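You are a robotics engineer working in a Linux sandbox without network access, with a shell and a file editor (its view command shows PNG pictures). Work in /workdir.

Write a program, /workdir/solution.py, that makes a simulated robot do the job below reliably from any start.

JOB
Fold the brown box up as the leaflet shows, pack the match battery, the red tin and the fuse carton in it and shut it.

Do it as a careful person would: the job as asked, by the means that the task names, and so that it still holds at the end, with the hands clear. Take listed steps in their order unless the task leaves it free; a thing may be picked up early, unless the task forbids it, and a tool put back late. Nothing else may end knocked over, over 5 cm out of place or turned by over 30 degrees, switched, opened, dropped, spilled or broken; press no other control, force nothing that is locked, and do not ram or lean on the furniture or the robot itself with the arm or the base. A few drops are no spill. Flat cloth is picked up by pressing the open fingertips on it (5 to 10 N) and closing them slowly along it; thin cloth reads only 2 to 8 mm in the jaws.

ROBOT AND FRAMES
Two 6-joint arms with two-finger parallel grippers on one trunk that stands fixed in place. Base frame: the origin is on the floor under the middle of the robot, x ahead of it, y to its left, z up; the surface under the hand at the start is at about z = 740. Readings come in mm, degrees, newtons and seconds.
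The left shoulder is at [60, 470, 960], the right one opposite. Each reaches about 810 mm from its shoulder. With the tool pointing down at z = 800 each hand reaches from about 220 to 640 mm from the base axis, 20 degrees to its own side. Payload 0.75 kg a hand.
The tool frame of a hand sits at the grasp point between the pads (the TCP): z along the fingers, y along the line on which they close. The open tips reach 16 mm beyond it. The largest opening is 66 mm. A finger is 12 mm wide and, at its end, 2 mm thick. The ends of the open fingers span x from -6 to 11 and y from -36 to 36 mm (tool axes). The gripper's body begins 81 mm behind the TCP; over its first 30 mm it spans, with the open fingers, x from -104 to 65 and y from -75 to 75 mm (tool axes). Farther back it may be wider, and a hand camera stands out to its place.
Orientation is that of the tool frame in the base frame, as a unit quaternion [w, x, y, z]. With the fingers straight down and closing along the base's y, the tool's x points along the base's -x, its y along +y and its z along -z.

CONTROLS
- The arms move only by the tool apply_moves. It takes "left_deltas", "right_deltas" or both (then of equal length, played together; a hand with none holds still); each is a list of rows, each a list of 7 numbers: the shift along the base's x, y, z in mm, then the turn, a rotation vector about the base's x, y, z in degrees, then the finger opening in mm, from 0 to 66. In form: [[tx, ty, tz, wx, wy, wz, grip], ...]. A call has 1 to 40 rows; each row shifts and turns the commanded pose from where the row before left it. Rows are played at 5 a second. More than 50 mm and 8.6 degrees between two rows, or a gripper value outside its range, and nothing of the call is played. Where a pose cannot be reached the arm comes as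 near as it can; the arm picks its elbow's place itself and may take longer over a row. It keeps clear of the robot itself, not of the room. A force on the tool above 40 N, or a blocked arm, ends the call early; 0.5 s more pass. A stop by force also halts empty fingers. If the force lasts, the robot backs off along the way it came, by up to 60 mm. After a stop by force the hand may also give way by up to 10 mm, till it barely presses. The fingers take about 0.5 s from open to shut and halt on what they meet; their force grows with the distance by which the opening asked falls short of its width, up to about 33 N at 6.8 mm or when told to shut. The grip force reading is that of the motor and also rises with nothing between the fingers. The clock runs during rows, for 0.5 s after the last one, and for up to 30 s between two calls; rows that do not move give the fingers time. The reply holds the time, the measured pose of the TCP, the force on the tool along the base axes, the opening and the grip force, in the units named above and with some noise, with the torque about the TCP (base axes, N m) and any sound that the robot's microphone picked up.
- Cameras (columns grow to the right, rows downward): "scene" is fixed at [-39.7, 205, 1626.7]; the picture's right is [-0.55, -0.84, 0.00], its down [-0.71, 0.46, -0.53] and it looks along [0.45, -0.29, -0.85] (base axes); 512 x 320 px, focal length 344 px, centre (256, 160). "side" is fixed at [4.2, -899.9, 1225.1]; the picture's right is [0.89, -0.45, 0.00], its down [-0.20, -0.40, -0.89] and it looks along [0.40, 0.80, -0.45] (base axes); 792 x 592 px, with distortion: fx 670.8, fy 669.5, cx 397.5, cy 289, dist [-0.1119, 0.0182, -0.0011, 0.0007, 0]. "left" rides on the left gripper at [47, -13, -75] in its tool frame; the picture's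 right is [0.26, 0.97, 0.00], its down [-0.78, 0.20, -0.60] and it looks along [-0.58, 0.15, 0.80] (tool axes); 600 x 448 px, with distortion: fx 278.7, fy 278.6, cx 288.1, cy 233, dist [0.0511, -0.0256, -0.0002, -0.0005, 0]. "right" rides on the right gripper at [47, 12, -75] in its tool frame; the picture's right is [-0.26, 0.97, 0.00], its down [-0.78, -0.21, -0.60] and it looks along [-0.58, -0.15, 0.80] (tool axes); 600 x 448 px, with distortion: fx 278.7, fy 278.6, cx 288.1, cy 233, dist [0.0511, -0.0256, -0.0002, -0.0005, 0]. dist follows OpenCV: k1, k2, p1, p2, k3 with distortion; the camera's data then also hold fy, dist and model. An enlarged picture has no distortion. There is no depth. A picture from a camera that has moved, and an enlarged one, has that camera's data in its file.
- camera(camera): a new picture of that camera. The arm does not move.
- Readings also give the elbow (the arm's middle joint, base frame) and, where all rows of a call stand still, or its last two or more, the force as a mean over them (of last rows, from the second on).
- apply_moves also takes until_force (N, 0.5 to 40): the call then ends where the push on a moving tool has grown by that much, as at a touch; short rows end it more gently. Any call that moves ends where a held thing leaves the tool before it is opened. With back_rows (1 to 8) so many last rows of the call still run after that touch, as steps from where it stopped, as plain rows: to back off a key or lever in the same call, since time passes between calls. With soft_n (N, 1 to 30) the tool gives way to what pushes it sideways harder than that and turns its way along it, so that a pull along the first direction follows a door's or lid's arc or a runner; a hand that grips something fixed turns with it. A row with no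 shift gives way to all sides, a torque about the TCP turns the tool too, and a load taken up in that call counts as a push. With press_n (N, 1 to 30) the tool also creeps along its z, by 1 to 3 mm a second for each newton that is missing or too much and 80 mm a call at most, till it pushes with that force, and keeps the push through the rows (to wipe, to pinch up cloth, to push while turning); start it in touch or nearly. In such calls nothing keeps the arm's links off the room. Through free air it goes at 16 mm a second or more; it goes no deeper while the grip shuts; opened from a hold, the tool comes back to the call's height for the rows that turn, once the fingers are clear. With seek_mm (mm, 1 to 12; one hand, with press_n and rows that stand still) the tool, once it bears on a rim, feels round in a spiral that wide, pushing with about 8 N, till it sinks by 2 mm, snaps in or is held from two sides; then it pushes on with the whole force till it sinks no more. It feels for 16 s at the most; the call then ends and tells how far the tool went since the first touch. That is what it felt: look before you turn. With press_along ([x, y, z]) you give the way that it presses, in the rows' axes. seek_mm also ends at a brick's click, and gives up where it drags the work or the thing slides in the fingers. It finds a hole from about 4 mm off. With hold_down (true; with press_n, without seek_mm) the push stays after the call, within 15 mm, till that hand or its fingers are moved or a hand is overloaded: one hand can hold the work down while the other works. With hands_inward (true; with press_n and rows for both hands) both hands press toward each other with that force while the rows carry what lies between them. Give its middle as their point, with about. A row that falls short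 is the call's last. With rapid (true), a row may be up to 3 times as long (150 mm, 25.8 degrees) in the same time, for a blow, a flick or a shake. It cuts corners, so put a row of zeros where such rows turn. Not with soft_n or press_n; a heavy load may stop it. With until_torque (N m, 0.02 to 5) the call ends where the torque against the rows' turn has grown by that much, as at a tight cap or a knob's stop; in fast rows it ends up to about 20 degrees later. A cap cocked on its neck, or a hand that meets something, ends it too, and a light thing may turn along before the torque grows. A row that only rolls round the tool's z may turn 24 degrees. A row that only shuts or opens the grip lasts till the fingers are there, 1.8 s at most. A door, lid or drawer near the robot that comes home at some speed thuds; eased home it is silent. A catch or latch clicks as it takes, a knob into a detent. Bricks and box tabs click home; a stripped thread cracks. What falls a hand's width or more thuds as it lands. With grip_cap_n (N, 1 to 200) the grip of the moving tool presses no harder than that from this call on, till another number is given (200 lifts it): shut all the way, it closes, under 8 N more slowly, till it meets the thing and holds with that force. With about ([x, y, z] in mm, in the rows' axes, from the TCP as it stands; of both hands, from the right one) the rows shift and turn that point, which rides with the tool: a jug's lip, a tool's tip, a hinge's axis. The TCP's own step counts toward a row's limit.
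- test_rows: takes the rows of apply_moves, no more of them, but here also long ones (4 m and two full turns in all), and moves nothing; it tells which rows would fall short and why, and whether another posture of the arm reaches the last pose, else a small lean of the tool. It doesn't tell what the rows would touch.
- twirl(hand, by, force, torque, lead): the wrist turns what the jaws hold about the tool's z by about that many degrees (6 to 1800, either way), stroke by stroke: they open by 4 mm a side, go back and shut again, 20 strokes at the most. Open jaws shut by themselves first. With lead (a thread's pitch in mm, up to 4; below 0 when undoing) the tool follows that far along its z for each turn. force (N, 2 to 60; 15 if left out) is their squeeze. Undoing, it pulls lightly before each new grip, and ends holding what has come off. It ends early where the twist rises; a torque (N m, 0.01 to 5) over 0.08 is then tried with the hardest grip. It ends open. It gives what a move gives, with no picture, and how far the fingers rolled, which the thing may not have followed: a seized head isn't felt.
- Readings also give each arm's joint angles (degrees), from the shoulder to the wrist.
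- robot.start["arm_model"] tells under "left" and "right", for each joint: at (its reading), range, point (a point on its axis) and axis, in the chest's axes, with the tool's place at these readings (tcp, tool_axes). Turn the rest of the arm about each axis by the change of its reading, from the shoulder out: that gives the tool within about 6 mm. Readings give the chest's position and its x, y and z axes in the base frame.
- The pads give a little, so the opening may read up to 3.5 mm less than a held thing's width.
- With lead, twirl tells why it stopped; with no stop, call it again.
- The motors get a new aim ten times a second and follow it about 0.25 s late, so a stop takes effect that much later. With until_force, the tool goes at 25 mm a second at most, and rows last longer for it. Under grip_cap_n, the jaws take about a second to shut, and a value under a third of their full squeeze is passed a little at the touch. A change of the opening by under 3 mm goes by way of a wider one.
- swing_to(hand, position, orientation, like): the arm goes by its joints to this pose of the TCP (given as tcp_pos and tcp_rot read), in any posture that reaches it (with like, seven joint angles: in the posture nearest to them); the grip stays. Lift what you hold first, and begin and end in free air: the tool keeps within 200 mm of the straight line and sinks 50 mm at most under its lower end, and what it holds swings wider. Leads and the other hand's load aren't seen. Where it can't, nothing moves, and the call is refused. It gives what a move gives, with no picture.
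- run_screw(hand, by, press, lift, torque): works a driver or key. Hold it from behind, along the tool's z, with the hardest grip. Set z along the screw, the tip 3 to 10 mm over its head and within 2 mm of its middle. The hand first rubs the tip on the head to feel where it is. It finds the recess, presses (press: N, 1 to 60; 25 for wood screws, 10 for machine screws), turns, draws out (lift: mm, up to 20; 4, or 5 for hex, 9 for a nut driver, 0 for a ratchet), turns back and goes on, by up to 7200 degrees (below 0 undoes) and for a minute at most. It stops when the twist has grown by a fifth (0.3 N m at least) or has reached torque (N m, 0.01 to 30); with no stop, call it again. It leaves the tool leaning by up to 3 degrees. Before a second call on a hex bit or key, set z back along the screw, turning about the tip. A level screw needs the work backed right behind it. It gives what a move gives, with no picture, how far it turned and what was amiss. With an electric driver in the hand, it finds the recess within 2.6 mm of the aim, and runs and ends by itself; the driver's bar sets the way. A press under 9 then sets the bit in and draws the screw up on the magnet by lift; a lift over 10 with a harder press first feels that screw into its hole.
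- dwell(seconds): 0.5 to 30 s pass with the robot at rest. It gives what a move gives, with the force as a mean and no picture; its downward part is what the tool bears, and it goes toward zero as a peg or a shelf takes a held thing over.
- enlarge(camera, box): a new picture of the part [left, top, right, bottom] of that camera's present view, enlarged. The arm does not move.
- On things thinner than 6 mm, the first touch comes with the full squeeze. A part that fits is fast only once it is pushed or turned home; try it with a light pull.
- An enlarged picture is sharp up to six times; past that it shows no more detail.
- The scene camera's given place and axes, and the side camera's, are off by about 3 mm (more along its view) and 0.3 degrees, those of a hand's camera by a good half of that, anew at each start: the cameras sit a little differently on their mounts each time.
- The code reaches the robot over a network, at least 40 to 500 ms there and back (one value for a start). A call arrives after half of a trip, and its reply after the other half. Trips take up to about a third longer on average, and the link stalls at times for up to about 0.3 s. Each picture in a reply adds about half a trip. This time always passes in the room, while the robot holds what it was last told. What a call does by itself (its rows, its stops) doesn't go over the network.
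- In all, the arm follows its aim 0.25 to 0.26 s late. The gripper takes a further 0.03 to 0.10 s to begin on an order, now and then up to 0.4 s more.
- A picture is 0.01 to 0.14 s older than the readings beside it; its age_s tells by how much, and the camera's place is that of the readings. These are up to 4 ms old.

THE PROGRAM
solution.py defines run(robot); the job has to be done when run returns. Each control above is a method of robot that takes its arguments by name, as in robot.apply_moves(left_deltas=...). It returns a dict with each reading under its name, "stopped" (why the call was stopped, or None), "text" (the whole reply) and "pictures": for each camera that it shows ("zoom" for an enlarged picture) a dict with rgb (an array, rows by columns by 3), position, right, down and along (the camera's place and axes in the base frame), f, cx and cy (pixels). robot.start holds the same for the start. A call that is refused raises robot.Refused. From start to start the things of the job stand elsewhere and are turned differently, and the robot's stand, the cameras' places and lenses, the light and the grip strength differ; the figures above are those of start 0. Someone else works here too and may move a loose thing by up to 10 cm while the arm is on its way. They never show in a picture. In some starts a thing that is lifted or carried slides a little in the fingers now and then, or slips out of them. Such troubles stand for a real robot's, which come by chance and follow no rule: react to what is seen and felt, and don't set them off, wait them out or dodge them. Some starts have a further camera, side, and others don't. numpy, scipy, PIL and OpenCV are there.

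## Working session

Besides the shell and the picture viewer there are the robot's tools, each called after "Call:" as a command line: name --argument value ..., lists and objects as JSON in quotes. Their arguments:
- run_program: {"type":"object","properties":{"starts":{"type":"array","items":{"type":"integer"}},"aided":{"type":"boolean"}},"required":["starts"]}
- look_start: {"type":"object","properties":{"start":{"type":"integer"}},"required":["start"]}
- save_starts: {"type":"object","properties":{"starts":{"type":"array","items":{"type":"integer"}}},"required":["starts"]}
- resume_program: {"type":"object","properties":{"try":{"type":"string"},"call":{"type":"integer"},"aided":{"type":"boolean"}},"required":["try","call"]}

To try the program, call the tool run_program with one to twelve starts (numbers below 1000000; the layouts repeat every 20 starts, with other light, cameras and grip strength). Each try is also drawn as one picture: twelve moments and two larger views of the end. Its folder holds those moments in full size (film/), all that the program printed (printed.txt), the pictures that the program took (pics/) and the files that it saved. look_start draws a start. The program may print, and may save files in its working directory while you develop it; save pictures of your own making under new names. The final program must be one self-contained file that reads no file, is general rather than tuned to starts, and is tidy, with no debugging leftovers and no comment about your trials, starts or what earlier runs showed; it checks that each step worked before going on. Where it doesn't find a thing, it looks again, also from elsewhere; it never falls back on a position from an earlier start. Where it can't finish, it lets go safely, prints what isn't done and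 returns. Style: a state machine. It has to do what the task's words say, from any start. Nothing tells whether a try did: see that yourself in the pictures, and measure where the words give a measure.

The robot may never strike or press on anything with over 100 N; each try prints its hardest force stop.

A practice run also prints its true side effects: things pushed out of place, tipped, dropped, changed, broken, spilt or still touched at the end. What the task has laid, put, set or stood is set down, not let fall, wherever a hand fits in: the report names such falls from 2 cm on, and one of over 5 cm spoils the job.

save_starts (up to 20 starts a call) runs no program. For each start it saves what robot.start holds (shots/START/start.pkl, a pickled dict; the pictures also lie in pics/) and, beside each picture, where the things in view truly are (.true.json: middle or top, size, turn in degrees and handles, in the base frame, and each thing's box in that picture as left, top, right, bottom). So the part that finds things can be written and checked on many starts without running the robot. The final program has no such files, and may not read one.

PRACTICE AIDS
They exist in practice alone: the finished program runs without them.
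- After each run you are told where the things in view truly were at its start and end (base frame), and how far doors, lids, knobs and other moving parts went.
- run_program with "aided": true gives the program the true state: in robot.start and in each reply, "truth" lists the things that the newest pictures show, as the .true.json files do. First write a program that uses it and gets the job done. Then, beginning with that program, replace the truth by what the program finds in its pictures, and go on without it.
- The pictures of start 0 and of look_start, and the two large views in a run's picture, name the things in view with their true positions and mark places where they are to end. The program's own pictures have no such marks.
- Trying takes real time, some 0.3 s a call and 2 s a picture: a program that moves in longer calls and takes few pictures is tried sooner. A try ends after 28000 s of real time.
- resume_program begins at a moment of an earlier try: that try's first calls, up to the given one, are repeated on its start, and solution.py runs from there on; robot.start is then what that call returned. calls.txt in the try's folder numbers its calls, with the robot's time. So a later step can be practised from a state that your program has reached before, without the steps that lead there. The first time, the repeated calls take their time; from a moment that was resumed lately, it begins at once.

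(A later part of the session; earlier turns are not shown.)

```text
truly, at the end (base frame, mm): brown box middle [351.0, 63.0, 741.0], turned -173.0 degrees; match battery middle [356.0, 25.0, 752.0], turned 98.0 degrees; brown box inside top [351.0, 61.0, 743.0], turned -173.0 degrees; red tin middle [305.0, 78.0, 754.0], turned 36.0 degrees; fuse carton middle [389.0, 91.0, 753.0], turned -172.0 degrees; brown box wall top middle [340.0, 145.0, 793.0], turned to 88.2 degrees (shut 90.0, open 0.0); brown box front wall middle [339.0, 149.0, 767.0], turned to 89.4 degrees (shut 90.0, open 0.0); brown box inner wall middle [340.0, 142.0, 768.0], turned to 90.9 degrees (shut 90.0, open 0.0); brown box right front ear middle [268.0, 136.0, 767.0], turned to 89.6 degrees (shut 90.0, open 0.0); brown box lid flap middle [341.0, 137.0, 769.0], turned to 86.7 degrees (shut 90.0, open 0.0); brown box left front ear middle [412.0, 155.0, 767.0], turned to 89.6 degrees (shut 90.0, open 0.0); brown box lid middle [352.0, 56.0, 792.0], turned to 93.1 degrees (shut 90.0, open 0.0); brown box right lid wing middle [257.0, 46.0, 772.0], turned to 94.6 degrees (shut 90.0, open 0.0); brown box right side middle [250.0, 49.0, 767.0], turned to 89.6 degrees (shut 90.0, open 0.0); brown box left lid wing middle [446.0, 71.0, 772.0], turned to 94.4 degrees (shut 90.0, open 0.0); brown box left side middle [451.0, 76.0, 767.0], turned to 89.6 degrees (shut 90.0, open 0.0)
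truly, parts that move: brown box right side turns from 90 (shut) to 0 (open) degrees: 0 at the start, 0 to 157.5 on the way, 89.6 at the end; brown box right front ear turns from 90 (shut) to 0 (open) degrees: -0 at the start, -58 to 128.6 on the way, 89.6 at the end; brown box right back ear turns from 90 (shut) to 0 (open) degrees: 0 at the start, -58.2 to 162 on the way, 89.4 at the end; brown box front wall turns from 90 (shut) to 0 (open) degrees: -0 at the start, -3.3 to 94.5 on the way, 89.4 at the end; brown box back wall turns from 90 (shut) to 0 (open) degrees: -0 at the start, -1.6 to 90.5 on the way, 87.6 at the end; brown box wall top turns from 90 (shut) to 0 (open) degrees: -0 at the start, -0.9 to 90.1 on the way, 88.2 at the end; brown box inner wall turns from 90 (shut) to 0 (open) degrees: -0 at the start, -0 to 137.1 on the way, 90.9 at the end; brown box right lid wing turns from 90 (shut) to 0 (open) degrees: 0 at the start, 0 to 172 on the way, 94.6 at the end
At 0 s: find the blank
At 57 s: make room for folding
At 118 s: make room for folding
At 140 s: make room for folding
At 158 s: make room for folding
At 181 s: make room for folding
At 181 s: raise the far side wall
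At 268 s: raise the near side wall
At 365 s: raise the near side wall
At 413 s: turn the four ears in
At 548 s: crease the inner wall
At 651 s: roll the front wall over and lock it
At 746 s: roll the front wall over and lock it
At 885 s: roll the front wall over and lock it
At 1016 s: raise the far wing
At 1101 s: raise the near wing
At 1207 s: raise the flap
At 1281 s: pack the battery, the tin and the carton
At 1326 s: pack the battery, the tin and the carton
At 1348 s: pack the battery, the tin and the carton
At 1371 s: pack the battery, the tin and the carton
At 1389 s: shut the lid
The box is folded, packed and shut.

start 77: the program ran to its end; ended at 957 s after 623 calls; force stops 2, the hardest at 40 N; side effects: none; picture: runs/101_start77/film.png
truly, at the start (base frame, mm): brown box middle [431.0, -230.0, 741.0], turned 159.0 degrees; match battery middle [319.0, 161.0, 749.0], turned -108.0 degrees; brown box inside top [430.0, -232.0, 743.0], turned 159.0 degrees; red tin middle [365.0, 40.0, 751.0], turned -36.0 degrees; fuse carton middle [468.0, 88.0, 750.0], turned -73.0 degrees; brown box back wall middle [391.0, -335.0, 741.0], turned to -0.0 degrees (shut 90.0, open 0.0); brown box right front ear middle [353.0, -79.0, 741.0], turned to -0.0 degrees (shut 90.0, open 0.0); brown box left back ear middle [509.0, -380.0, 741.0], turned to 0.0 degrees (shut 90.0, open 0.0); brown box right back ear middle [272.0, -288.0, 741.0], turned to 0.0 degrees (shut 90.0, open 0.0); brown box left side middle [550.0, -276.0, 741.0], turned to 0.0 degrees (shut 90.0, open 0.0); brown box right side middle [312.0, -184.0, 741.0], turned to 0.0 degrees (shut 90.0, open 0.0); brown box lid middle [352.0, -434.0, 741.0], turned to 0.0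 degrees (shut 90.0, open 0.0); brown box inner wall middle [492.0, -72.0, 741.0], turned to -0.0 degrees (shut 90.0, open 0.0); brown box wall top middle [482.0, -98.0, 741.0], turned to -0.0 degrees (shut 90.0, open 0.0); brown box front wall middle [472.0, -125.0, 741.0], turned to -0.0 degrees (shut 90.0, open 0.0); brown box left lid wing middle [460.0, -480.0, 741.0], turned to 0.0 degrees (shut 90.0, open 0.0)
truly, at the end (base frame, mm): brown box middle [345.0, 57.0, 741.0], turned -170.0 degrees; match battery middle [352.0, 21.0, 752.0], turned -81.0 degrees; brown box inside top [345.0, 55.0, 743.0], turned -170.0 degrees; red tin middle [298.0, 75.0, 754.0], turned -37.0 degrees; fuse carton middle [383.0, 87.0, 753.0], turned 10.0 degrees; brown box wall top middle [330.0, 139.0, 793.0], turned to 90.1 degrees (shut 90.0, open 0.0); brown box front wall middle [330.0, 142.0, 767.0], turned to 89.4 degrees (shut 90.0, open 0.0); brown box inner wall middle [331.0, 135.0, 767.0], turned to 89.1 degrees (shut 90.0, open 0.0); brown box right front ear middle [259.0, 126.0, 767.0], turned to 89.6 degrees (shut 90.0, open 0.0); brown box lid flap middle [332.0, 132.0, 765.0], turned to 87.9 degrees (shut 90.0, open 0.0); brown box left front ear middle [402.0, 151.0, 767.0], turned to 89.6 degrees (shut 90.0, open 0.0); brown box lid middle [346.0, 52.0, 789.0], turned to 92.3 degrees (shut 90.0, open 0.0); brown box right lid wing middle [250.0, 37.0, 769.0], turned to 90.5 degrees (shut 90.0, open 0.0); brown box right side middle [245.0, 39.0, 767.0], turned to 89.5 degrees (shut 90.0, open 0.0); brown box left lid wing middle [440.0, 71.0, 769.0], turned to 92.1 degrees (shut 90.0, open 0.0); brown box left side middle [445.0, 74.0, 767.0], turned to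 89.5 degrees (shut 90.0, open 0.0)
truly, parts that move: brown box back wall turns from 90 (shut) to 0 (open) degrees: -0 at the start, -1.6 to 90.5 on the way, 90 at the end; brown box right front ear turns from 90 (shut) to 0 (open) degrees: -0 at the start, -39.8 to 160 on the way, 89.6 at the end; brown box left back ear turns from 90 (shut) to 0 (open) degrees: 0 at the start, -22.6 to 159.2 on the way, 89.6 at the end; brown box right back ear turns from 90 (shut) to 0 (open) degrees: 0 at the start, -18 to 160.9 on the way, 89.6 at the end; brown box left side turns from 90 (shut) to 0 (open) degrees: 0 at the start, 0 to 147 on the way, 89.5 at the end; brown box right side turns from 90 (shut) to 0 (open) degrees: 0 at the start, 0 to 152.4 on the way, 89.5 at the end; brown box lid turns from 90 (shut) to 0 (open) degrees: 0 at the start, -0.5 to 92.3 on the way, 92.3 at the end; brown box inner wall turns from 90 (shut) to 0 (open) degrees: -0 at the start, -0 to 123.4 on the way, 89.1 at the end
At 0 s: find the blank
At 52 s: make room for folding
At 95 s: make room for folding
At 113 s: make room for folding
At 131 s: make room for folding
At 131 s: raise the far side wall
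At 203 s: raise the near side wall
At 290 s: turn the four ears in
At 404 s: crease the inner wall
At 463 s: roll the front wall over and lock it
At 572 s: raise the far wing
At 643 s: raise the near wing
At 735 s: raise the flap
At 794 s: pack the battery, the tin and the carton
At 819 s: pack the battery, the tin and the carton
At 837 s: pack the battery, the tin and the carton
At 854 s: pack the battery, the tin and the carton
At 868 s: shut the lid
The box is folded, packed and shut.

start 78: the program ran to its end; ended at 1363 s after 790 calls; force stops 4, the hardest at 40 N; side effects: none; picture: runs/101_start78/film.png
truly, at the start (base frame, mm): brown box middle [356.0, -1.0, 741.0], turned 179.0 degrees; match battery middle [269.0, 285.0, 749.0], turned -75.0 degrees; brown box inside top [356.0, -3.0, 743.0], turned 179.0 degrees; red tin middle [438.0, 292.0, 751.0], turned 45.0 degrees; fuse carton middle [584.0, 311.0, 750.0], turned -160.0 degrees; brown box inner wall middle [358.0, 169.0, 741.0], turned to -0.0 degrees (shut 90.0, open 0.0); brown box right side middle [229.0, 1.0, 741.0], turned to 0.0 degrees (shut 90.0, open 0.0); brown box wall top middle [357.0, 140.0, 741.0], turned to -0.0 degrees (shut 90.0, open 0.0); brown box right back ear middle [228.0, -111.0, 741.0], turned to 0.0 degrees (shut 90.0, open 0.0); brown box back wall middle [355.0, -113.0, 741.0], turned to -0.0 degrees (shut 90.0, open 0.0); brown box right front ear middle [230.0, 113.0, 741.0], turned to -0.0 degrees (shut 90.0, open 0.0); brown box front wall middle [357.0, 111.0, 741.0], turned to -0.0 degrees (shut 90.0, open 0.0); brown box left front ear middle [484.0, 110.0, 741.0], turned to -0.0 degrees (shut 90.0, open 0.0); brown box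 left side middle [483.0, -2.0, 741.0], turned to 0.0 degrees (shut 90.0, open 0.0); brown box right lid wing middle [236.0, -222.0, 741.0], turned to 0.0 degrees (shut 90.0, open 0.0); brown box lid middle [353.0, -220.0, 741.0], turned to 0.0 degrees (shut 90.0, open 0.0)
truly, at the end (base frame, mm): brown box middle [352.0, 59.0, 741.0], turned -173.0 degrees; match battery middle [357.0, 20.0, 752.0], turned -83.0 degrees; brown box inside top [353.0, 57.0, 743.0], turned -173.0 degrees; red tin middle [308.0, 74.0, 754.0], turned 45.0 degrees; brown box wall top middle [342.0, 142.0, 792.0], turned to 91.8 degrees (shut 90.0, open 0.0); brown box front wall middle [342.0, 145.0, 767.0], turned to 89.4 degrees (shut 90.0, open 0.0); brown box inner wall middle [343.0, 138.0, 767.0], turned to 87.5 degrees (shut 90.0, open 0.0); brown box right front ear middle [270.0, 133.0, 767.0], turned to 89.6 degrees (shut 90.0, open 0.0); brown box lid flap middle [343.0, 134.0, 771.0], turned to 87.0 degrees (shut 90.0, open 0.0); brown box left front ear middle [414.0, 151.0, 767.0], turned to 89.6 degrees (shut 90.0, open 0.0); brown box lid middle [353.0, 52.0, 792.0], turned to 92.6 degrees (shut 90.0, open 0.0); brown box right lid wing middle [257.0, 43.0, 772.0], turned to 91.8 degrees (shut 90.0, open 0.0); brown box right side middle [251.0, 47.0, 767.0], turned to 89.4 degrees (shut 90.0, open 0.0); brown box left lid wing middle [448.0, 67.0, 772.0], turned to 92.7 degrees (shut 90.0, open 0.0); brown box left side middle [453.0, 72.0, 767.0], turned to 89.7 degrees (shut 90.0, open 0.0); brown box right back ear middle [290.0, -33.0, 767.0], turned to 89.4 degrees (shut 90.0, open 0.0)
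truly, parts that move: brown box inner wall turns from 90 (shut) to 0 (open) degrees: -0 at the start, -0.1 to 135.1 on the way, 87.5 at the end; brown box right side turns from 90 (shut) to 0 (open) degrees: 0 at the start, 0 to 152.6 on the way, 89.4 at the end; brown box wall top turns from 90 (shut) to 0 (open) degrees: -0 at the start, -0.6 to 95.1 on the way, 91.8 at the end; brown box right back ear turns from 90 (shut) to 0 (open) degrees: 0 at the start, -41 to 160.9 on the way, 89.4 at the end; brown box back wall turns from 90 (shut) to 0 (open) degrees: -0 at the start, -1.5 to 90.5 on the way, 87.5 at the end; brown box right front ear turns from 90 (shut) to 0 (open) degrees: -0 at the start, -40.8 to 160.8 on the way, 89.6 at the end; brown box front wall turns from 90 (shut) to 0 (open) degrees: -0 at the start, -4.2 to 90.6 on the way, 89.4 at the end; brown box left front ear turns from 90 (shut) to 0 (open) degrees: -0 at the start, -35.2 to 159.2 on the way, 89.6 at the end
At 0 s: find the blank
At 58 s: make room for folding
At 117 s: raise the far side wall
At 200 s: raise the far side wall
At 266 s: raise the near side wall
At 318 s: raise the near side wall
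At 394 s: raise the near side wall
At 439 s: raise the near side wall
At 502 s: turn the four ears in
At 632 s: crease the inner wall
At 699 s: roll the front wall over and lock it
At 833 s: raise the far wing
At 865 s: raise the far wing
At 941 s: raise the near wing
At 1048 s: raise the flap
At 1112 s: pack the battery, the tin and the carton
At 1155 s: pack the battery, the tin and the carton
At 1177 s: pack the battery, the tin and the carton
Setback: the fuse carton was missed
At 1193 s: pack the battery, the tin and the carton
At 1224 s: pack the battery, the tin and the carton
At 1247 s: pack the battery, the tin and the carton
At 1265 s: shut the lid
The box is folded, packed and shut.

start 79: the program ran to its end; ended at 1233 s after 756 calls; force stops 3, the hardest at 42 N; side effects: none; picture: runs/101_start79/film.png
truly, at the start (base frame, mm): brown box middle [361.0, -204.0, 741.0], turned 159.0 degrees; match battery middle [320.0, 86.0, 749.0], turned -1.0 degrees; brown box inside top [361.0, -206.0, 743.0], turned 159.0 degrees; red tin middle [470.0, 134.0, 751.0], turned 169.0 degrees; fuse carton middle [525.0, 46.0, 750.0], turned 128.0 degrees; brown box left side middle [480.0, -250.0, 741.0], turned to 0.0 degrees (shut 90.0, open 0.0); brown box front wall middle [401.0, -99.0, 741.0], turned to -0.0 degrees (shut 90.0, open 0.0); brown box left front ear middle [520.0, -144.0, 741.0], turned to -0.0 degrees (shut 90.0, open 0.0); brown box back wall middle [321.0, -309.0, 741.0], turned to -0.0 degrees (shut 90.0, open 0.0); brown box left back ear middle [440.0, -354.0, 741.0], turned to 0.0 degrees (shut 90.0, open 0.0); brown box wall top middle [412.0, -72.0, 741.0], turned to -0.0 degrees (shut 90.0, open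 0.0); brown box inner wall middle [422.0, -46.0, 741.0], turned to -0.0 degrees (shut 90.0, open 0.0); brown box right side middle [243.0, -159.0, 741.0], turned to 0.0 degrees (shut 90.0, open 0.0); brown box right front ear middle [283.0, -54.0, 741.0], turned to -0.0 degrees (shut 90.0, open 0.0); brown box right back ear middle [203.0, -264.0, 741.0], turned to 0.0 degrees (shut 90.0, open 0.0); leaflet middle [716.0, -283.0, 873.0], turned -103.0 degrees
truly, at the end (base frame, mm): brown box middle [359.0, 49.0, 741.0], turned -171.0 degrees; match battery middle [365.0, 13.0, 752.0], turned 100.0 degrees; brown box inside top [359.0, 47.0, 743.0], turned -171.0 degrees; red tin middle [313.0, 64.0, 754.0], turned 168.0 degrees; fuse carton middle [392.0, 81.0, 753.0], turned -171.0 degrees; brown box wall top middle [346.0, 131.0, 792.0], turned to 91.9 degrees (shut 90.0, open 0.0); brown box front wall middle [345.0, 135.0, 767.0], turned to 89.4 degrees (shut 90.0, open 0.0); brown box lid flap middle [347.0, 123.0, 774.0], turned to 87.9 degrees (shut 90.0, open 0.0); brown box inner wall middle [346.0, 128.0, 767.0], turned to 87.3 degrees (shut 90.0, open 0.0); brown box right front ear middle [274.0, 120.0, 767.0], turned to 89.6 degrees (shut 90.0, open 0.0); brown box left front ear middle [417.0, 143.0, 767.0], turned to 89.6 degrees (shut 90.0, open 0.0); brown box lid middle [360.0, 42.0, 794.0], turned to 91.7 degrees (shut 90.0, open 0.0); brown box right lid wing middle [265.0, 30.0, 774.0], turned to 92.5 degrees (shut 90.0, open 0.0); brown box right side middle [258.0, 33.0, 767.0], turned to 89.4 degrees (shut 90.0, open 0.0); brown box left side middle [459.0, 65.0, 767.0], turned to 89.7 degrees (shut 90.0, open 0.0); brown box right back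 ear middle [300.0, -45.0, 767.0], turned to 89.4 degrees (shut 90.0, open 0.0)
truly, parts that move: brown box left side turns from 90 (shut) to 0 (open) degrees: 0 at the start, 0 to 146.9 on the way, 89.7 at the end; brown box front wall turns from 90 (shut) to 0 (open) degrees: -0 at the start, -4.7 to 90.5 on the way, 89.4 at the end; brown box left front ear turns from 90 (shut) to 0 (open) degrees: -0 at the start, -23.5 to 158 on the way, 89.6 at the end; brown box back wall turns from 90 (shut) to 0 (open) degrees: -0 at the start, -1.6 to 90.5 on the way, 87.5 at the end; brown box left back ear turns from 90 (shut) to 0 (open) degrees: 0 at the start, -23.7 to 160.1 on the way, 89.4 at the end; brown box wall top turns from 90 (shut) to 0 (open) degrees: -0 at the start, -0.8 to 94.7 on the way, 91.9 at the end; brown box inner wall turns from 90 (shut) to 0 (open) degrees: -0 at the start, -0.1 to 127.9 on the way, 87.3 at the end; brown box right side turns from 90 (shut) to 0 (open) degrees: 0 at the start, 0 to 150.2 on the way, 89.4 at the end
At 0 s: find the blank
At 60 s: make room for folding
At 111 s: make room for folding
At 131 s: make room for folding
At 150 s: make room for folding
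At 150 s: raise the far side wall
At 226 s: raise the far side wall
At 295 s: raise the near side wall
At 393 s: raise the near side wall
At 454 s: turn the four ears in
At 577 s: crease the inner wall
At 642 s: roll the front wall over and lock it
At 769 s: raise the far wing
At 850 s: raise the near wing
At 904 s: raise the near wing
At 980 s: raise the flap
At 1038 s: pack the battery, the tin and the carton
Setback: a thing is no longer where it was seen
At 1050 s: pack the battery, the tin and the carton
At 1076 s: pack the battery, the tin and the carton
At 1098 s: pack the battery, the tin and the carton
At 1120 s: pack the battery, the tin and the carton
At 1137 s: shut the lid
The box is folded, packed and shut.

start 80: the program ran to its end; ended at 1344 s after 725 calls; force stops 2, the hardest at 40 N; side effects: none; picture: runs/101_start80/film.png
truly, at the start (base frame, mm): brown box middle [327.0, -145.0, 741.0], turned 159.0 degrees; match battery middle [519.0, 178.0, 749.0], turned 97.0 degrees; brown box inside top [326.0, -147.0, 743.0], turned 159.0 degrees; red tin middle [451.0, 98.0, 751.0], turned 135.0 degrees; fuse carton middle [327.0, 149.0, 750.0], turned -114.0 degrees; brown box inner wall middle [389.0, 13.0, 741.0], turned to -0.0 degrees (shut 90.0, open 0.0); brown box right front ear middle [250.0, 6.0, 741.0], turned to -0.0 degrees (shut 90.0, open 0.0); brown box wall top middle [378.0, -14.0, 741.0], turned to -0.0 degrees (shut 90.0, open 0.0); brown box front wall middle [368.0, -41.0, 741.0], turned to -0.0 degrees (shut 90.0, open 0.0); brown box back wall middle [286.0, -250.0, 741.0], turned to -0.0 degrees (shut 90.0, open 0.0); brown box left side middle [445.0, -192.0, 741.0], turned to 0.0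 degrees (shut 90.0, open 0.0); brown box right side middle [208.0, -99.0, 741.0], turned to 0.0 degrees (shut 90.0, open 0.0); brown box left front ear middle [486.0, -87.0, 741.0], turned to -0.0 degrees (shut 90.0, open 0.0); brown box left back ear middle [404.0, -296.0, 741.0], turned to 0.0 degrees (shut 90.0, open 0.0); brown box right back ear middle [168.0, -203.0, 741.0], turned to 0.0 degrees (shut 90.0, open 0.0); brown box lid middle [246.0, -349.0, 741.0], turned to -0.0 degrees (shut 90.0, open 0.0)
truly, at the end (base frame, mm): brown box middle [360.0, 61.0, 741.0], turned -174.0 degrees; match battery middle [363.0, 24.0, 752.0], turned 94.0 degrees; brown box inside top [361.0, 60.0, 743.0], turned -174.0 degrees; red tin middle [317.0, 79.0, 754.0], turned 134.0 degrees; fuse carton middle [396.0, 89.0, 753.0], turned -174.0 degrees; brown box wall top middle [351.0, 144.0, 792.0], turned to 91.8 degrees (shut 90.0, open 0.0); brown box front wall middle [351.0, 148.0, 767.0], turned to 89.4 degrees (shut 90.0, open 0.0); brown box right front ear middle [279.0, 136.0, 767.0], turned to 89.6 degrees (shut 90.0, open 0.0); brown box lid flap middle [352.0, 136.0, 775.0], turned to 88.3 degrees (shut 90.0, open 0.0); brown box inner wall middle [352.0, 141.0, 767.0], turned to 87.4 degrees (shut 90.0, open 0.0); brown box left front ear middle [423.0, 152.0, 767.0], turned to 89.6 degrees (shut 90.0, open 0.0); brown box lid middle [361.0, 54.0, 794.0], turned to 91.2 degrees (shut 90.0, open 0.0); brown box right lid wing middle [266.0, 48.0, 775.0], turned to 94.1 degrees (shut 90.0, open 0.0); brown box right side middle [259.0, 50.0, 767.0], turned to 89.4 degrees (shut 90.0, open 0.0); brown box left lid wing middle [456.0, 68.0, 775.0], turned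 to 94.5 degrees (shut 90.0, open 0.0); brown box left side middle [462.0, 72.0, 767.0], turned to 89.4 degrees (shut 90.0, open 0.0)
truly, parts that move: brown box inner wall turns from 90 (shut) to 0 (open) degrees: -0 at the start, -0.1 to 125.4 on the way, 87.4 at the end; brown box right front ear turns from 90 (shut) to 0 (open) degrees: -0 at the start, -43.9 to 158.4 on the way, 89.6 at the end; brown box wall top turns from 90 (shut) to 0 (open) degrees: -0 at the start, -0.8 to 94.8 on the way, 91.8 at the end; brown box front wall turns from 90 (shut) to 0 (open) degrees: -0 at the start, -3.8 to 90.5 on the way, 89.4 at the end; brown box back wall turns from 90 (shut) to 0 (open) degrees: -0 at the start, -1.6 to 90.5 on the way, 87.4 at the end; brown box left side turns from 90 (shut) to 0 (open) degrees: 0 at the start, 0 to 145.8 on the way, 89.4 at the end; brown box right side turns from 90 (shut) to 0 (open) degrees: 0 at the start, 0 to 153.6 on the way, 89.4 at the end; brown box left front ear turns from 90 (shut) to 0 (open) degrees: -0 at the start, -20.9 to 155.2 on the way, 89.6 at the end
At 0 s: find the blank
At 66 s: make room for folding
At 125 s: make room for folding
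At 148 s: make room for folding
At 170 s: make room for folding
At 170 s: raise the far side wall
At 261 s: raise the far side wall
At 335 s: raise the near side wall
At 442 s: raise the near side wall
At 492 s: turn the four ears in
At 629 s: crease the inner wall
At 712 s: roll the front wall over and lock it
At 851 s: raise the far wing
At 939 s: raise the near wing
At 1048 s: raise the flap
At 1112 s: pack the battery, the tin and the carton
At 1148 s: pack the battery, the tin and the carton
At 1200 s: pack the battery, the tin and the carton
At 1222 s: pack the battery, the tin and the carton
At 1241 s: shut the lid
The box is folded, packed and shut.

start 81: the program ran to its end; ended at 1122 s after 752 calls; force stops 3, the hardest at 40 N; side effects: none; picture: runs/101_start81/film.png
truly, at the start (base frame, mm): brown box middle [462.0, -164.0, 741.0], turned 178.0 degrees; match battery middle [319.0, 148.0, 749.0], turned -50.0 degrees; brown box inside top [462.0, -165.0, 743.0], turned 178.0 degrees; red tin middle [488.0, 269.0, 751.0], turned -146.0 degrees; fuse carton middle [520.0, 76.0, 750.0], turned -30.0 degrees; brown box right side middle [335.0, -159.0, 741.0], turned to 0.0 degrees (shut 90.0, open 0.0); brown box right front ear middle [338.0, -47.0, 741.0], turned to -0.0 degrees (shut 90.0, open 0.0); brown box right back ear middle [331.0, -271.0, 741.0], turned to 0.0 degrees (shut 90.0, open 0.0); brown box inner wall middle [467.0, 6.0, 741.0], turned to -0.0 degrees (shut 90.0, open 0.0); brown box front wall middle [465.0, -51.0, 741.0], turned to -0.0 degrees (shut 90.0, open 0.0); brown box wall top middle [466.0, -23.0, 741.0], turned to -0.0 degrees (shut 90.0, open 0.0); brown box back wall middle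 [458.0, -276.0, 741.0], turned to -0.0 degrees (shut 90.0, open 0.0); brown box right lid wing middle [337.0, -382.0, 741.0], turned to 0.0 degrees (shut 90.0, open 0.0); brown box left side middle [589.0, -168.0, 741.0], turned to 0.0 degrees (shut 90.0, open 0.0); brown box lid middle [454.0, -383.0, 741.0], turned to 0.0 degrees (shut 90.0, open 0.0); brown box left front ear middle [592.0, -55.0, 741.0], turned to -0.0 degrees (shut 90.0, open 0.0)
truly, at the end (base frame, mm): brown box middle [352.0, 58.0, 741.0], turned -173.0 degrees; match battery middle [358.0, 21.0, 752.0], turned -83.0 degrees; brown box inside top [352.0, 57.0, 743.0], turned -173.0 degrees; red tin middle [312.0, 74.0, 754.0], turned -146.0 degrees; fuse carton middle [387.0, 85.0, 753.0], turned 7.0 degrees; brown box wall top middle [341.0, 141.0, 792.0], turned to 90.8 degrees (shut 90.0, open 0.0); brown box front wall middle [341.0, 145.0, 767.0], turned to 89.4 degrees (shut 90.0, open 0.0); brown box right front ear middle [269.0, 132.0, 767.0], turned to 89.6 degrees (shut 90.0, open 0.0); brown box inner wall middle [342.0, 137.0, 767.0], turned to 88.4 degrees (shut 90.0, open 0.0); brown box lid flap middle [342.0, 133.0, 765.0], turned to 85.1 degrees (shut 90.0, open 0.0); brown box left front ear middle [413.0, 150.0, 767.0], turned to 89.6 degrees (shut 90.0, open 0.0); brown box lid middle [352.0, 51.0, 789.0], turned to 94.6 degrees (shut 90.0, open 0.0); brown box right side middle [251.0, 46.0, 767.0], turned to 89.7 degrees (shut 90.0, open 0.0); brown box right lid wing middle [256.0, 42.0, 769.0], turned to 90.8 degrees (shut 90.0, open 0.0); brown box left side middle [452.0, 71.0, 767.0], turned to 89.7 degrees (shut 90.0, open 0.0); brown box left lid wing middle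 [448.0, 66.0, 769.0], turned to 91.9 degrees (shut 90.0, open 0.0)
truly, parts that move: brown box right side turns from 90 (shut) to 0 (open) degrees: 0 at the start, 0 to 148.2 on the way, 89.7 at the end; brown box right front ear turns from 90 (shut) to 0 (open) degrees: -0 at the start, -28.8 to 159.9 on the way, 89.6 at the end; brown box right back ear turns from 90 (shut) to 0 (open) degrees: 0 at the start, -28.8 to 161.3 on the way, 89.5 at the end; brown box inner wall turns from 90 (shut) to 0 (open) degrees: -0 at the start, -0.1 to 124.2 on the way, 88.4 at the end; brown box front wall turns from 90 (shut) to 0 (open) degrees: -0 at the start, -5 to 90.5 on the way, 89.4 at the end; brown box wall top turns from 90 (shut) to 0 (open) degrees: -0 at the start, -0.8 to 94.9 on the way, 90.8 at the end; brown box back wall turns from 90 (shut) to 0 (open) degrees: -0 at the start, -1.6 to 90.5 on the way, 87.7 at the end; brown box right lid wing turns from 90 (shut) to 0 (open) degrees: 0 at the start, 0 to 172 on the way, 90.8 at the end
At 0 s: find the blank
At 46 s: make room for folding
At 97 s: make room for folding
At 118 s: make room for folding
At 118 s: raise the far side wall
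At 200 s: raise the far side wall
At 258 s: raise the near side wall
At 299 s: raise the near side wall
At 371 s: raise the near side wall
At 414 s: turn the four ears in
At 527 s: crease the inner wall
At 585 s: roll the front wall over and lock it
At 695 s: raise the far wing
At 769 s: raise the near wing
At 814 s: raise the near wing
At 884 s: raise the flap
At 936 s: pack the battery, the tin and the carton
At 960 s: pack the battery, the tin and the carton
At 1003 s: pack the battery, the tin and the carton
At 1020 s: pack the battery, the tin and the carton
At 1036 s: shut the lid
The box is folded, packed and shut.

start 82: the program ran to its end; ended at 1027 s after 700 calls; force stops 2, the hardest at 40 N; side effects: none; picture: runs/101_start82/film.png
truly, at the start (base frame, mm): brown box middle [322.0, -166.0, 741.0], turned 169.0 degrees; match battery middle [558.0, 130.0, 749.0], turned -164.0 degrees; brown box inside top [322.0, -168.0, 743.0], turned 169.0 degrees; red tin middle [435.0, 80.0, 751.0], turned 169.0 degrees; fuse carton middle [427.0, 231.0, 750.0], turned -15.0 degrees; brown box left side middle [447.0, -190.0, 741.0], turned to 0.0 degrees (shut 90.0, open 0.0); brown box back wall middle [301.0, -277.0, 741.0], turned to -0.0 degrees (shut 90.0, open 0.0); brown box left back ear middle [426.0, -300.0, 741.0], turned to 0.0 degrees (shut 90.0, open 0.0); brown box front wall middle [343.0, -56.0, 741.0], turned to -0.0 degrees (shut 90.0, open 0.0); brown box left front ear middle [468.0, -80.0, 741.0], turned to -0.0 degrees (shut 90.0, open 0.0); brown box inner wall middle [354.0, 0.0, 741.0], turned to -0.0 degrees (shut 90.0, open 0.0); brown box wall top middle [349.0, -28.0, 741.0], turned to -0.0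 degrees (shut 90.0, open 0.0); brown box right side middle [197.0, -143.0, 741.0], turned to 0.0 degrees (shut 90.0, open 0.0); brown box lid middle [281.0, -382.0, 741.0], turned to 0.0 degrees (shut 90.0, open 0.0); brown box left lid wing middle [395.0, -407.0, 741.0], turned to 0.0 degrees (shut 90.0, open 0.0); brown box right front ear middle [218.0, -32.0, 741.0], turned to -0.0 degrees (shut 90.0, open 0.0)
truly, at the end (base frame, mm): brown box middle [340.0, 44.0, 741.0], turned -171.0 degrees; match battery middle [350.0, 12.0, 752.0], turned -81.0 degrees; brown box inside top [340.0, 42.0, 743.0], turned -171.0 degrees; red tin middle [294.0, 63.0, 754.0], turned 168.0 degrees; fuse carton middle [375.0, 73.0, 753.0], turned 8.0 degrees; brown box wall top middle [327.0, 127.0, 793.0], turned to 90.3 degrees (shut 90.0, open 0.0); brown box front wall middle [326.0, 130.0, 767.0], turned to 89.4 degrees (shut 90.0, open 0.0); brown box inner wall middle [327.0, 123.0, 767.0], turned to 88.9 degrees (shut 90.0, open 0.0); brown box right front ear middle [255.0, 115.0, 767.0], turned to 89.6 degrees (shut 90.0, open 0.0); brown box left front ear middle [398.0, 138.0, 767.0], turned to 89.6 degrees (shut 90.0, open 0.0); brown box lid middle [341.0, 37.0, 790.0], turned to 93.7 degrees (shut 90.0, open 0.0); brown box right side middle [240.0, 28.0, 767.0], turned to 89.5 degrees (shut 90.0, open 0.0); brown box right lid wing middle [246.0, 25.0, 770.0], turned to 92.1 degrees (shut 90.0, open 0.0); brown box left side middle [440.0, 60.0, 767.0], turned to 89.5 degrees (shut 90.0, open 0.0); brown box left lid wing middle [436.0, 56.0, 770.0], turned to 92.6 degrees (shut 90.0, open 0.0); brown box back wall middle [354.0, -42.0, 767.0], turned to 87.8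 degrees (shut 90.0, open 0.0)
truly, parts that move: brown box left side turns from 90 (shut) to 0 (open) degrees: 0 at the start, 0 to 147.3 on the way, 89.5 at the end; brown box back wall turns from 90 (shut) to 0 (open) degrees: -0 at the start, -1.6 to 90.5 on the way, 87.8 at the end; brown box left back ear turns from 90 (shut) to 0 (open) degrees: 0 at the start, -24.7 to 159.2 on the way, 89.5 at the end; brown box front wall turns from 90 (shut) to 0 (open) degrees: -0 at the start, -4.7 to 90.6 on the way, 89.4 at the end; brown box left front ear turns from 90 (shut) to 0 (open) degrees: -0 at the start, -24.5 to 159 on the way, 89.6 at the end; brown box inner wall turns from 90 (shut) to 0 (open) degrees: -0 at the start, -0.1 to 121.8 on the way, 88.9 at the end; brown box wall top turns from 90 (shut) to 0 (open) degrees: -0 at the start, -1 to 95.1 on the way, 90.3 at the end; brown box right side turns from 90 (shut) to 0 (open) degrees: 0 at the start, 0 to 153 on the way, 89.5 at the end
At 0 s: find the blank
At 47 s: make room for folding
At 88 s: make room for folding
At 107 s: make room for folding
At 125 s: make room for folding
At 125 s: raise the far side wall
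At 153 s: raise the far side wall
At 215 s: raise the near side wall
At 302 s: raise the near side wall
At 357 s: turn the four ears in
At 468 s: crease the inner wall
At 532 s: roll the front wall over and lock it
At 638 s: raise the far wing
At 709 s: raise the near wing
At 802 s: raise the flap
At 862 s: pack the battery, the tin and the carton
At 886 s: pack the battery, the tin and the carton
At 904 s: pack the battery, the tin and the carton
At 921 s: pack the battery, the tin and the carton
At 936 s: shut the lid
The box is folded, packed and shut.

start 83: the program ran to its end; ended at 1148 s after 732 calls; force stops 2, the hardest at 42 N; side effects: none; picture: runs/101_start83/film.png
truly, at the start (base frame, mm): brown box middle [385.0, -55.0, 741.0], turned 163.0 degrees; match battery middle [336.0, 195.0, 749.0], turned 171.0 degrees; brown box inside top [385.0, -56.0, 743.0], turned 163.0 degrees; red tin middle [445.0, 331.0, 751.0], turned -166.0 degrees; fuse carton middle [617.0, 95.0, 750.0], turned -134.0 degrees; brown box back wall middle [352.0, -162.0, 741.0], turned to -0.0 degrees (shut 90.0, open 0.0); brown box right side middle [264.0, -17.0, 741.0], turned to 0.0 degrees (shut 90.0, open 0.0); brown box right back ear middle [231.0, -124.0, 741.0], turned to 0.0 degrees (shut 90.0, open 0.0); brown box front wall middle [418.0, 52.0, 741.0], turned to -0.0 degrees (shut 90.0, open 0.0); brown box left side middle [507.0, -93.0, 741.0], turned to 0.0 degrees (shut 90.0, open 0.0); brown box right front ear middle [297.0, 90.0, 741.0], turned to -0.0 degrees (shut 90.0, open 0.0); brown box left back ear middle [473.0, -199.0, 741.0], turned to 0.0 degrees (shut 90.0, open 0.0); brown box wall top middle [427.0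, 80.0, 741.0], turned to -0.0 degrees (shut 90.0, open 0.0); brown box lid middle [320.0, -264.0, 741.0], turned to 0.0 degrees (shut 90.0, open 0.0); brown box inner wall middle [435.0, 107.0, 741.0], turned to -0.0 degrees (shut 90.0, open 0.0); brown box right lid wing middle [208.0, -233.0, 741.0], turned to 0.0 degrees (shut 90.0, open 0.0)
truly, at the end (base frame, mm): brown box middle [355.0, 63.0, 741.0], turned -175.0 degrees; match battery middle [359.0, 27.0, 752.0], turned 95.0 degrees; brown box inside top [355.0, 61.0, 743.0], turned -175.0 degrees; red tin middle [311.0, 80.0, 754.0], turned -168.0 degrees; fuse carton middle [391.0, 89.0, 753.0], turned -174.0 degrees; brown box wall top middle [347.0, 146.0, 793.0], turned to 90.5 degrees (shut 90.0, open 0.0); brown box front wall middle [346.0, 150.0, 767.0], turned to 89.4 degrees (shut 90.0, open 0.0); brown box right front ear middle [275.0, 139.0, 767.0], turned to 89.6 degrees (shut 90.0, open 0.0); brown box inner wall middle [347.0, 143.0, 767.0], turned to 88.7 degrees (shut 90.0, open 0.0); brown box lid flap middle [347.0, 139.0, 770.0], turned to 88.4 degrees (shut 90.0, open 0.0); brown box left front ear middle [419.0, 153.0, 767.0], turned to 89.6 degrees (shut 90.0, open 0.0); brown box lid middle [355.0, 57.0, 792.0], turned to 91.5 degrees (shut 90.0, open 0.0); brown box right lid wing middle [259.0, 51.0, 772.0], turned to 93.3 degrees (shut 90.0, open 0.0); brown box right side middle [253.0, 54.0, 767.0], turned to 89.2 degrees (shut 90.0, open 0.0); brown box left lid wing middle [451.0, 69.0, 772.0], turned to 91.4 degrees (shut 90.0, open 0.0); brown box left side middle [456.0, 73.0, 767.0], turned to 89.2 degrees (shut 90.0, open 0.0)
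truly, parts that move: brown box back wall turns from 90 (shut) to 0 (open) degrees: -0 at the start, -1.5 to 90.5 on the way, 88.8 at the end; brown box right side turns from 90 (shut) to 0 (open) degrees: 0 at the start, 0 to 151.6 on the way, 89.2 at the end; brown box right back ear turns from 90 (shut) to 0 (open) degrees: 0 at the start, -38.5 to 161 on the way, 89.5 at the end; brown box front wall turns from 90 (shut) to 0 (open) degrees: -0 at the start, -4.8 to 90.5 on the way, 89.4 at the end; brown box left side turns from 90 (shut) to 0 (open) degrees: 0 at the start, 0 to 149.1 on the way, 89.2 at the end; brown box right front ear turns from 90 (shut) to 0 (open) degrees: -0 at the start, -38.2 to 159.9 on the way, 89.6 at the end; brown box left back ear turns from 90 (shut) to 0 (open) degrees: 0 at the start, -28.5 to 159.7 on the way, 89.5 at the end; brown box wall top turns from 90 (shut) to 0 (open) degrees: -0 at the start, -0.9 to 95.1 on the way, 90.5 at the end
At 0 s: find the blank
At 56 s: make room for folding
Setback: a thing is no longer where it was seen
At 96 s: make room for folding
At 118 s: make room for folding
At 138 s: make room for folding
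At 156 s: make room for folding
At 156 s: raise the far side wall
At 245 s: raise the near side wall
At 335 s: raise the near side wall
At 380 s: turn the four ears in
At 500 s: crease the inner wall
At 563 s: roll the front wall over and lock it
At 674 s: raise the far wing
At 704 s: raise the far wing
At 773 s: raise the near wing
At 865 s: raise the near wing
At 910 s: raise the flap
At 968 s: pack the battery, the tin and the carton
At 1006 s: pack the battery, the tin and the carton
At 1026 s: pack the battery, the tin and the carton
At 1044 s: pack the battery, the tin and the carton
At 1060 s: shut the lid
The box is folded, packed and shut.

start 84: the program ran to its end; ended at 1120 s after 691 calls; force stops 2, the hardest at 44 N; side effects: none; picture: runs/101_start84/film.png
truly, at the start (base frame, mm): brown box middle [363.0, -121.0, 741.0], turned 158.0 degrees; match battery middle [261.0, 126.0, 749.0], turned -57.0 degrees; brown box inside top [363.0, -122.0, 743.0], turned 158.0 degrees; red tin middle [470.0, 124.0, 751.0], turned 22.0 degrees; fuse carton middle [563.0, 92.0, 750.0], turned 99.0 degrees; brown box back wall middle [321.0, -225.0, 741.0], turned to -0.0 degrees (shut 90.0, open 0.0); brown box right front ear middle [288.0, 31.0, 741.0], turned to -0.0 degrees (shut 90.0, open 0.0); brown box right side middle [246.0, -73.0, 741.0], turned to 0.0 degrees (shut 90.0, open 0.0); brown box inner wall middle [428.0, 36.0, 741.0], turned to -0.0 degrees (shut 90.0, open 0.0); brown box right back ear middle [203.0, -176.0, 741.0], turned to 0.0 degrees (shut 90.0, open 0.0); brown box wall top middle [417.0, 10.0, 741.0], turned to -0.0 degrees (shut 90.0, open 0.0); brown box front wall middle [406.0, -17.0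, 741.0], turned to -0.0 degrees (shut 90.0, open 0.0); brown box left side middle [481.0, -169.0, 741.0], turned to 0.0 degrees (shut 90.0, open 0.0); brown box left back ear middle [438.0, -272.0, 741.0], turned to 0.0 degrees (shut 90.0, open 0.0); brown box lid middle [280.0, -324.0, 741.0], turned to 0.0 degrees (shut 90.0, open 0.0); brown box right lid wing middle [171.0, -282.0, 741.0], turned to 0.0 degrees (shut 90.0, open 0.0)
truly, at the end (base frame, mm): brown box middle [368.0, 49.0, 741.0], turned -173.0 degrees; match battery middle [370.0, 10.0, 752.0], turned -83.0 degrees; brown box inside top [368.0, 47.0, 743.0], turned -173.0 degrees; red tin middle [320.0, 67.0, 754.0], turned 21.0 degrees; fuse carton middle [406.0, 79.0, 753.0], turned -172.0 degrees; brown box wall top middle [357.0, 132.0, 793.0], turned to 81.7 degrees (shut 90.0, open 0.0); brown box front wall middle [357.0, 135.0, 767.0], turned to 89.5 degrees (shut 90.0, open 0.0); brown box right front ear middle [285.0, 122.0, 767.0], turned to 89.6 degrees (shut 90.0, open 0.0); brown box inner wall middle [358.0, 128.0, 768.0], turned to 97.4 degrees (shut 90.0, open 0.0); brown box lid flap middle [358.0, 123.0, 765.0], turned to 85.2 degrees (shut 90.0, open 0.0); brown box left front ear middle [429.0, 141.0, 767.0], turned to 89.6 degrees (shut 90.0, open 0.0); brown box lid middle [369.0, 42.0, 789.0], turned to 94.6 degrees (shut 90.0, open 0.0); brown box right side middle [267.0, 35.0, 767.0], turned to 89.7 degrees (shut 90.0, open 0.0); brown box right lid wing middle [273.0, 32.0, 769.0], turned to 90.8 degrees (shut 90.0, open 0.0); brown box left side middle [469.0, 62.0, 767.0], turned to 89.7 degrees (shut 90.0, open 0.0); brown box left lid wing middle [464.0, 57.0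, 769.0], turned to 92.3 degrees (shut 90.0, open 0.0)
truly, parts that move: brown box back wall turns from 90 (shut) to 0 (open) degrees: -0 at the start, -1.5 to 90.5 on the way, 87.7 at the end; brown box right front ear turns from 90 (shut) to 0 (open) degrees: -0 at the start, -25 to 158.4 on the way, 89.6 at the end; brown box right side turns from 90 (shut) to 0 (open) degrees: 0 at the start, 0 to 147.1 on the way, 89.7 at the end; brown box inner wall turns from 90 (shut) to 0 (open) degrees: -0 at the start, -0 to 128.5 on the way, 97.4 at the end; brown box right back ear turns from 90 (shut) to 0 (open) degrees: 0 at the start, -8 to 162.4 on the way, 89.5 at the end; brown box wall top turns from 90 (shut) to 0 (open) degrees: -0 at the start, -0.8 to 83.4 on the way, 81.7 at the end; brown box front wall turns from 90 (shut) to 0 (open) degrees: -0 at the start, -6.2 to 90.5 on the way, 89.5 at the end; brown box left side turns from 90 (shut) to 0 (open) degrees: 0 at the start, 0 to 151.2 on the way, 89.7 at the end
At 0 s: find the blank
At 62 s: make room for folding
At 116 s: make room for folding
At 138 s: make room for folding
At 158 s: make room for folding
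At 158 s: raise the far side wall
At 237 s: raise the far side wall
At 300 s: raise the near side wall
At 393 s: turn the four ears in
At 511 s: crease the inner wall
At 572 s: roll the front wall over and lock it
At 695 s: raise the far wing
At 782 s: raise the near wing
At 872 s: raise the flap
At 941 s: pack the battery, the tin and the carton
At 967 s: pack the battery, the tin and the carton
Setback: a thing is no longer where it was seen
At 971 s: pack the battery, the tin and the carton
At 995 s: pack the battery, the tin and the carton
At 1014 s: pack the battery, the tin and the carton
At 1030 s: shut the lid
The box is folded, packed and shut.

start 85: the program ran to its end; ended at 1483 s after 776 calls; force stops 7, the hardest at 46 N; side effects: none; picture: runs/101_start85/film.png
truly, at the start (base frame, mm): brown box middle [287.0, -191.0, 741.0], turned -164.0 degrees; match battery middle [261.0, 189.0, 749.0], turned 19.0 degrees; brown box inside top [287.0, -193.0, 743.0], turned -164.0 degrees; red tin middle [385.0, 86.0, 751.0], turned -81.0 degrees; fuse carton middle [470.0, 131.0, 750.0], turned 71.0 degrees; brown box left side middle [409.0, -155.0, 741.0], turned to 0.0 degrees (shut 90.0, open 0.0); brown box left back ear middle [440.0, -263.0, 741.0], turned to 0.0 degrees (shut 90.0, open 0.0); brown box back wall middle [318.0, -299.0, 741.0], turned to -0.0 degrees (shut 90.0, open 0.0); brown box left front ear middle [377.0, -48.0, 741.0], turned to -0.0 degrees (shut 90.0, open 0.0); brown box left lid wing middle [461.0, -372.0, 741.0], turned to 0.0 degrees (shut 90.0, open 0.0); leaflet middle [687.0, -252.0, 873.0], turned -84.0 degrees; brown box front wall middle [255.0, -83.0, 741.0], turned to -0.0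 degrees (shut 90.0, open 0.0); brown box lid middle [348.0, -402.0, 741.0], turned to 0.0 degrees (shut 90.0, open 0.0); brown box inner wall middle [239.0, -28.0, 741.0], turned to -0.0 degrees (shut 90.0, open 0.0); brown box wall top middle [247.0, -56.0, 741.0], turned to -0.0 degrees (shut 90.0, open 0.0); brown box right side middle [164.0, -227.0, 741.0], turned to 0.0 degrees (shut 90.0, open 0.0)
truly, at the end (base frame, mm): brown box middle [355.0, 62.0, 741.0], turned -172.0 degrees; match battery middle [362.0, 25.0, 752.0], turned 95.0 degrees; brown box inside top [356.0, 61.0, 743.0], turned -172.0 degrees; red tin middle [312.0, 78.0, 754.0], turned -81.0 degrees; fuse carton middle [379.0, 76.0, 764.0], turned 7.0 degrees; brown box wall top middle [344.0, 145.0, 792.0], turned to 91.5 degrees (shut 90.0, open 0.0); brown box front wall middle [344.0, 149.0, 767.0], turned to 89.4 degrees (shut 90.0, open 0.0); brown box right front ear middle [273.0, 136.0, 767.0], turned to 89.6 degrees (shut 90.0, open 0.0); brown box inner wall middle [345.0, 141.0, 767.0], turned to 87.7 degrees (shut 90.0, open 0.0); brown box lid flap middle [346.0, 137.0, 765.0], turned to 85.1 degrees (shut 90.0, open 0.0); brown box left front ear middle [416.0, 155.0, 767.0], turned to 89.6 degrees (shut 90.0, open 0.0); brown box lid middle [356.0, 55.0, 789.0], turned to 94.6 degrees (shut 90.0, open 0.0); brown box right side middle [255.0, 49.0, 767.0], turned to 89.7 degrees (shut 90.0, open 0.0); brown box right lid wing middle [261.0, 45.0, 769.0], turned to 94.2 degrees (shut 90.0, open 0.0); brown box left side middle [456.0, 76.0, 767.0], turned to 89.7 degrees (shut 90.0, open 0.0); brown box left lid wing middle [450.0, 71.0, 769.0], turned to 95.3 degrees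 (shut 90.0, open 0.0)
truly, parts that move: brown box left side turns from 90 (shut) to 0 (open) degrees: 0 at the start, 0 to 147.8 on the way, 89.7 at the end; brown box left back ear turns from 90 (shut) to 0 (open) degrees: 0 at the start, -26.5 to 159.9 on the way, 89.5 at the end; brown box back wall turns from 90 (shut) to 0 (open) degrees: -0 at the start, -1.4 to 90.5 on the way, 87.7 at the end; brown box left front ear turns from 90 (shut) to 0 (open) degrees: -0 at the start, -26.3 to 160.3 on the way, 89.6 at the end; brown box left lid wing turns from 90 (shut) to 0 (open) degrees: 0 at the start, 0 to 172 on the way, 95.3 at the end; brown box front wall turns from 90 (shut) to 0 (open) degrees: -0 at the start, -5.4 to 90.6 on the way, 89.4 at the end; brown box lid turns from 90 (shut) to 0 (open) degrees: 0 at the start, -0.4 to 94.6 on the way, 94.6 at the end; brown box inner wall turns from 90 (shut) to 0 (open) degrees: -0 at the start, -0.1 to 127.6 on the way, 87.7 at the end
At 0 s: find the blank
At 62 s: make room for folding
At 127 s: make room for folding
At 153 s: make room for folding
At 180 s: make room for folding
At 180 s: raise the far side wall
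At 274 s: raise the near side wall
At 327 s: raise the near side wall
At 417 s: turn the four ears in
At 558 s: crease the inner wall
At 632 s: roll the front wall over and lock it
At 789 s: roll the front wall over and lock it
At 936 s: raise the far wing
At 1037 s: raise the near wing
At 1152 s: raise the flap
At 1226 s: pack the battery, the tin and the carton
At 1275 s: pack the battery, the tin and the carton
At 1300 s: pack the battery, the tin and the carton
At 1320 s: pack the battery, the tin and the carton
At 1351 s: pack the battery, the tin and the carton
At 1372 s: shut the lid
The box is folded, packed and shut.
```

```bash
cd /workdir; ls runs | tail -15; cmp solution.py my/final_v2.py && echo same; ls runs/101_start85 runs/101_start85/pics | tail -40; cat runs/101_start85/printed.txt | tail -40
```

```text
098_start65
099_start65
100_start65
101_start74
101_start75
101_start76
101_start77
101_start78
101_start79
101_start80
101_start81
101_start82
101_start83
101_start84
101_start85
same
715_left.json
715_left.png
718_left.json
718_left.png
720_left.json
720_left.png
731_left.json
731_left.png
733_left.json
733_left.png
745_left.json
745_left.png
747_left.json
747_left.png
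757_left.json
757_left.png
759_left.json
759_left.png
761_left.json
761_left.png
763_left.json
763_left.png
765_left.json
765_left.png
780_right.json
780_right.png
782_right.json
782_right.png
785_left.json
785_left.png
787_left.json
787_left.png
789_left.json
789_left.png
790_left.json
790_left.png
838_left.json
838_left.png
840_left.json
840_left.png
At 0 s: find the blank
At 62 s: make room for folding
At 127 s: make room for folding
At 153 s: make room for folding
At 180 s: make room for folding
At 180 s: raise the far side wall
At 274 s: raise the near side wall
At 327 s: raise the near side wall
At 417 s: turn the four ears in
At 558 s: crease the inner wall
At 632 s: roll the front wall over and lock it
At 789 s: roll the front wall over and lock it
At 936 s: raise the far wing
At 1037 s: raise the near wing
At 1152 s: raise the flap
At 1226 s: pack the battery, the tin and the carton
At 1275 s: pack the battery, the tin and the carton
At 1300 s: pack the battery, the tin and the carton
At 1320 s: pack the battery, the tin and the carton
At 1351 s: pack the battery, the tin and the carton
At 1372 s: shut the lid
The box is folded, packed and shut.
```

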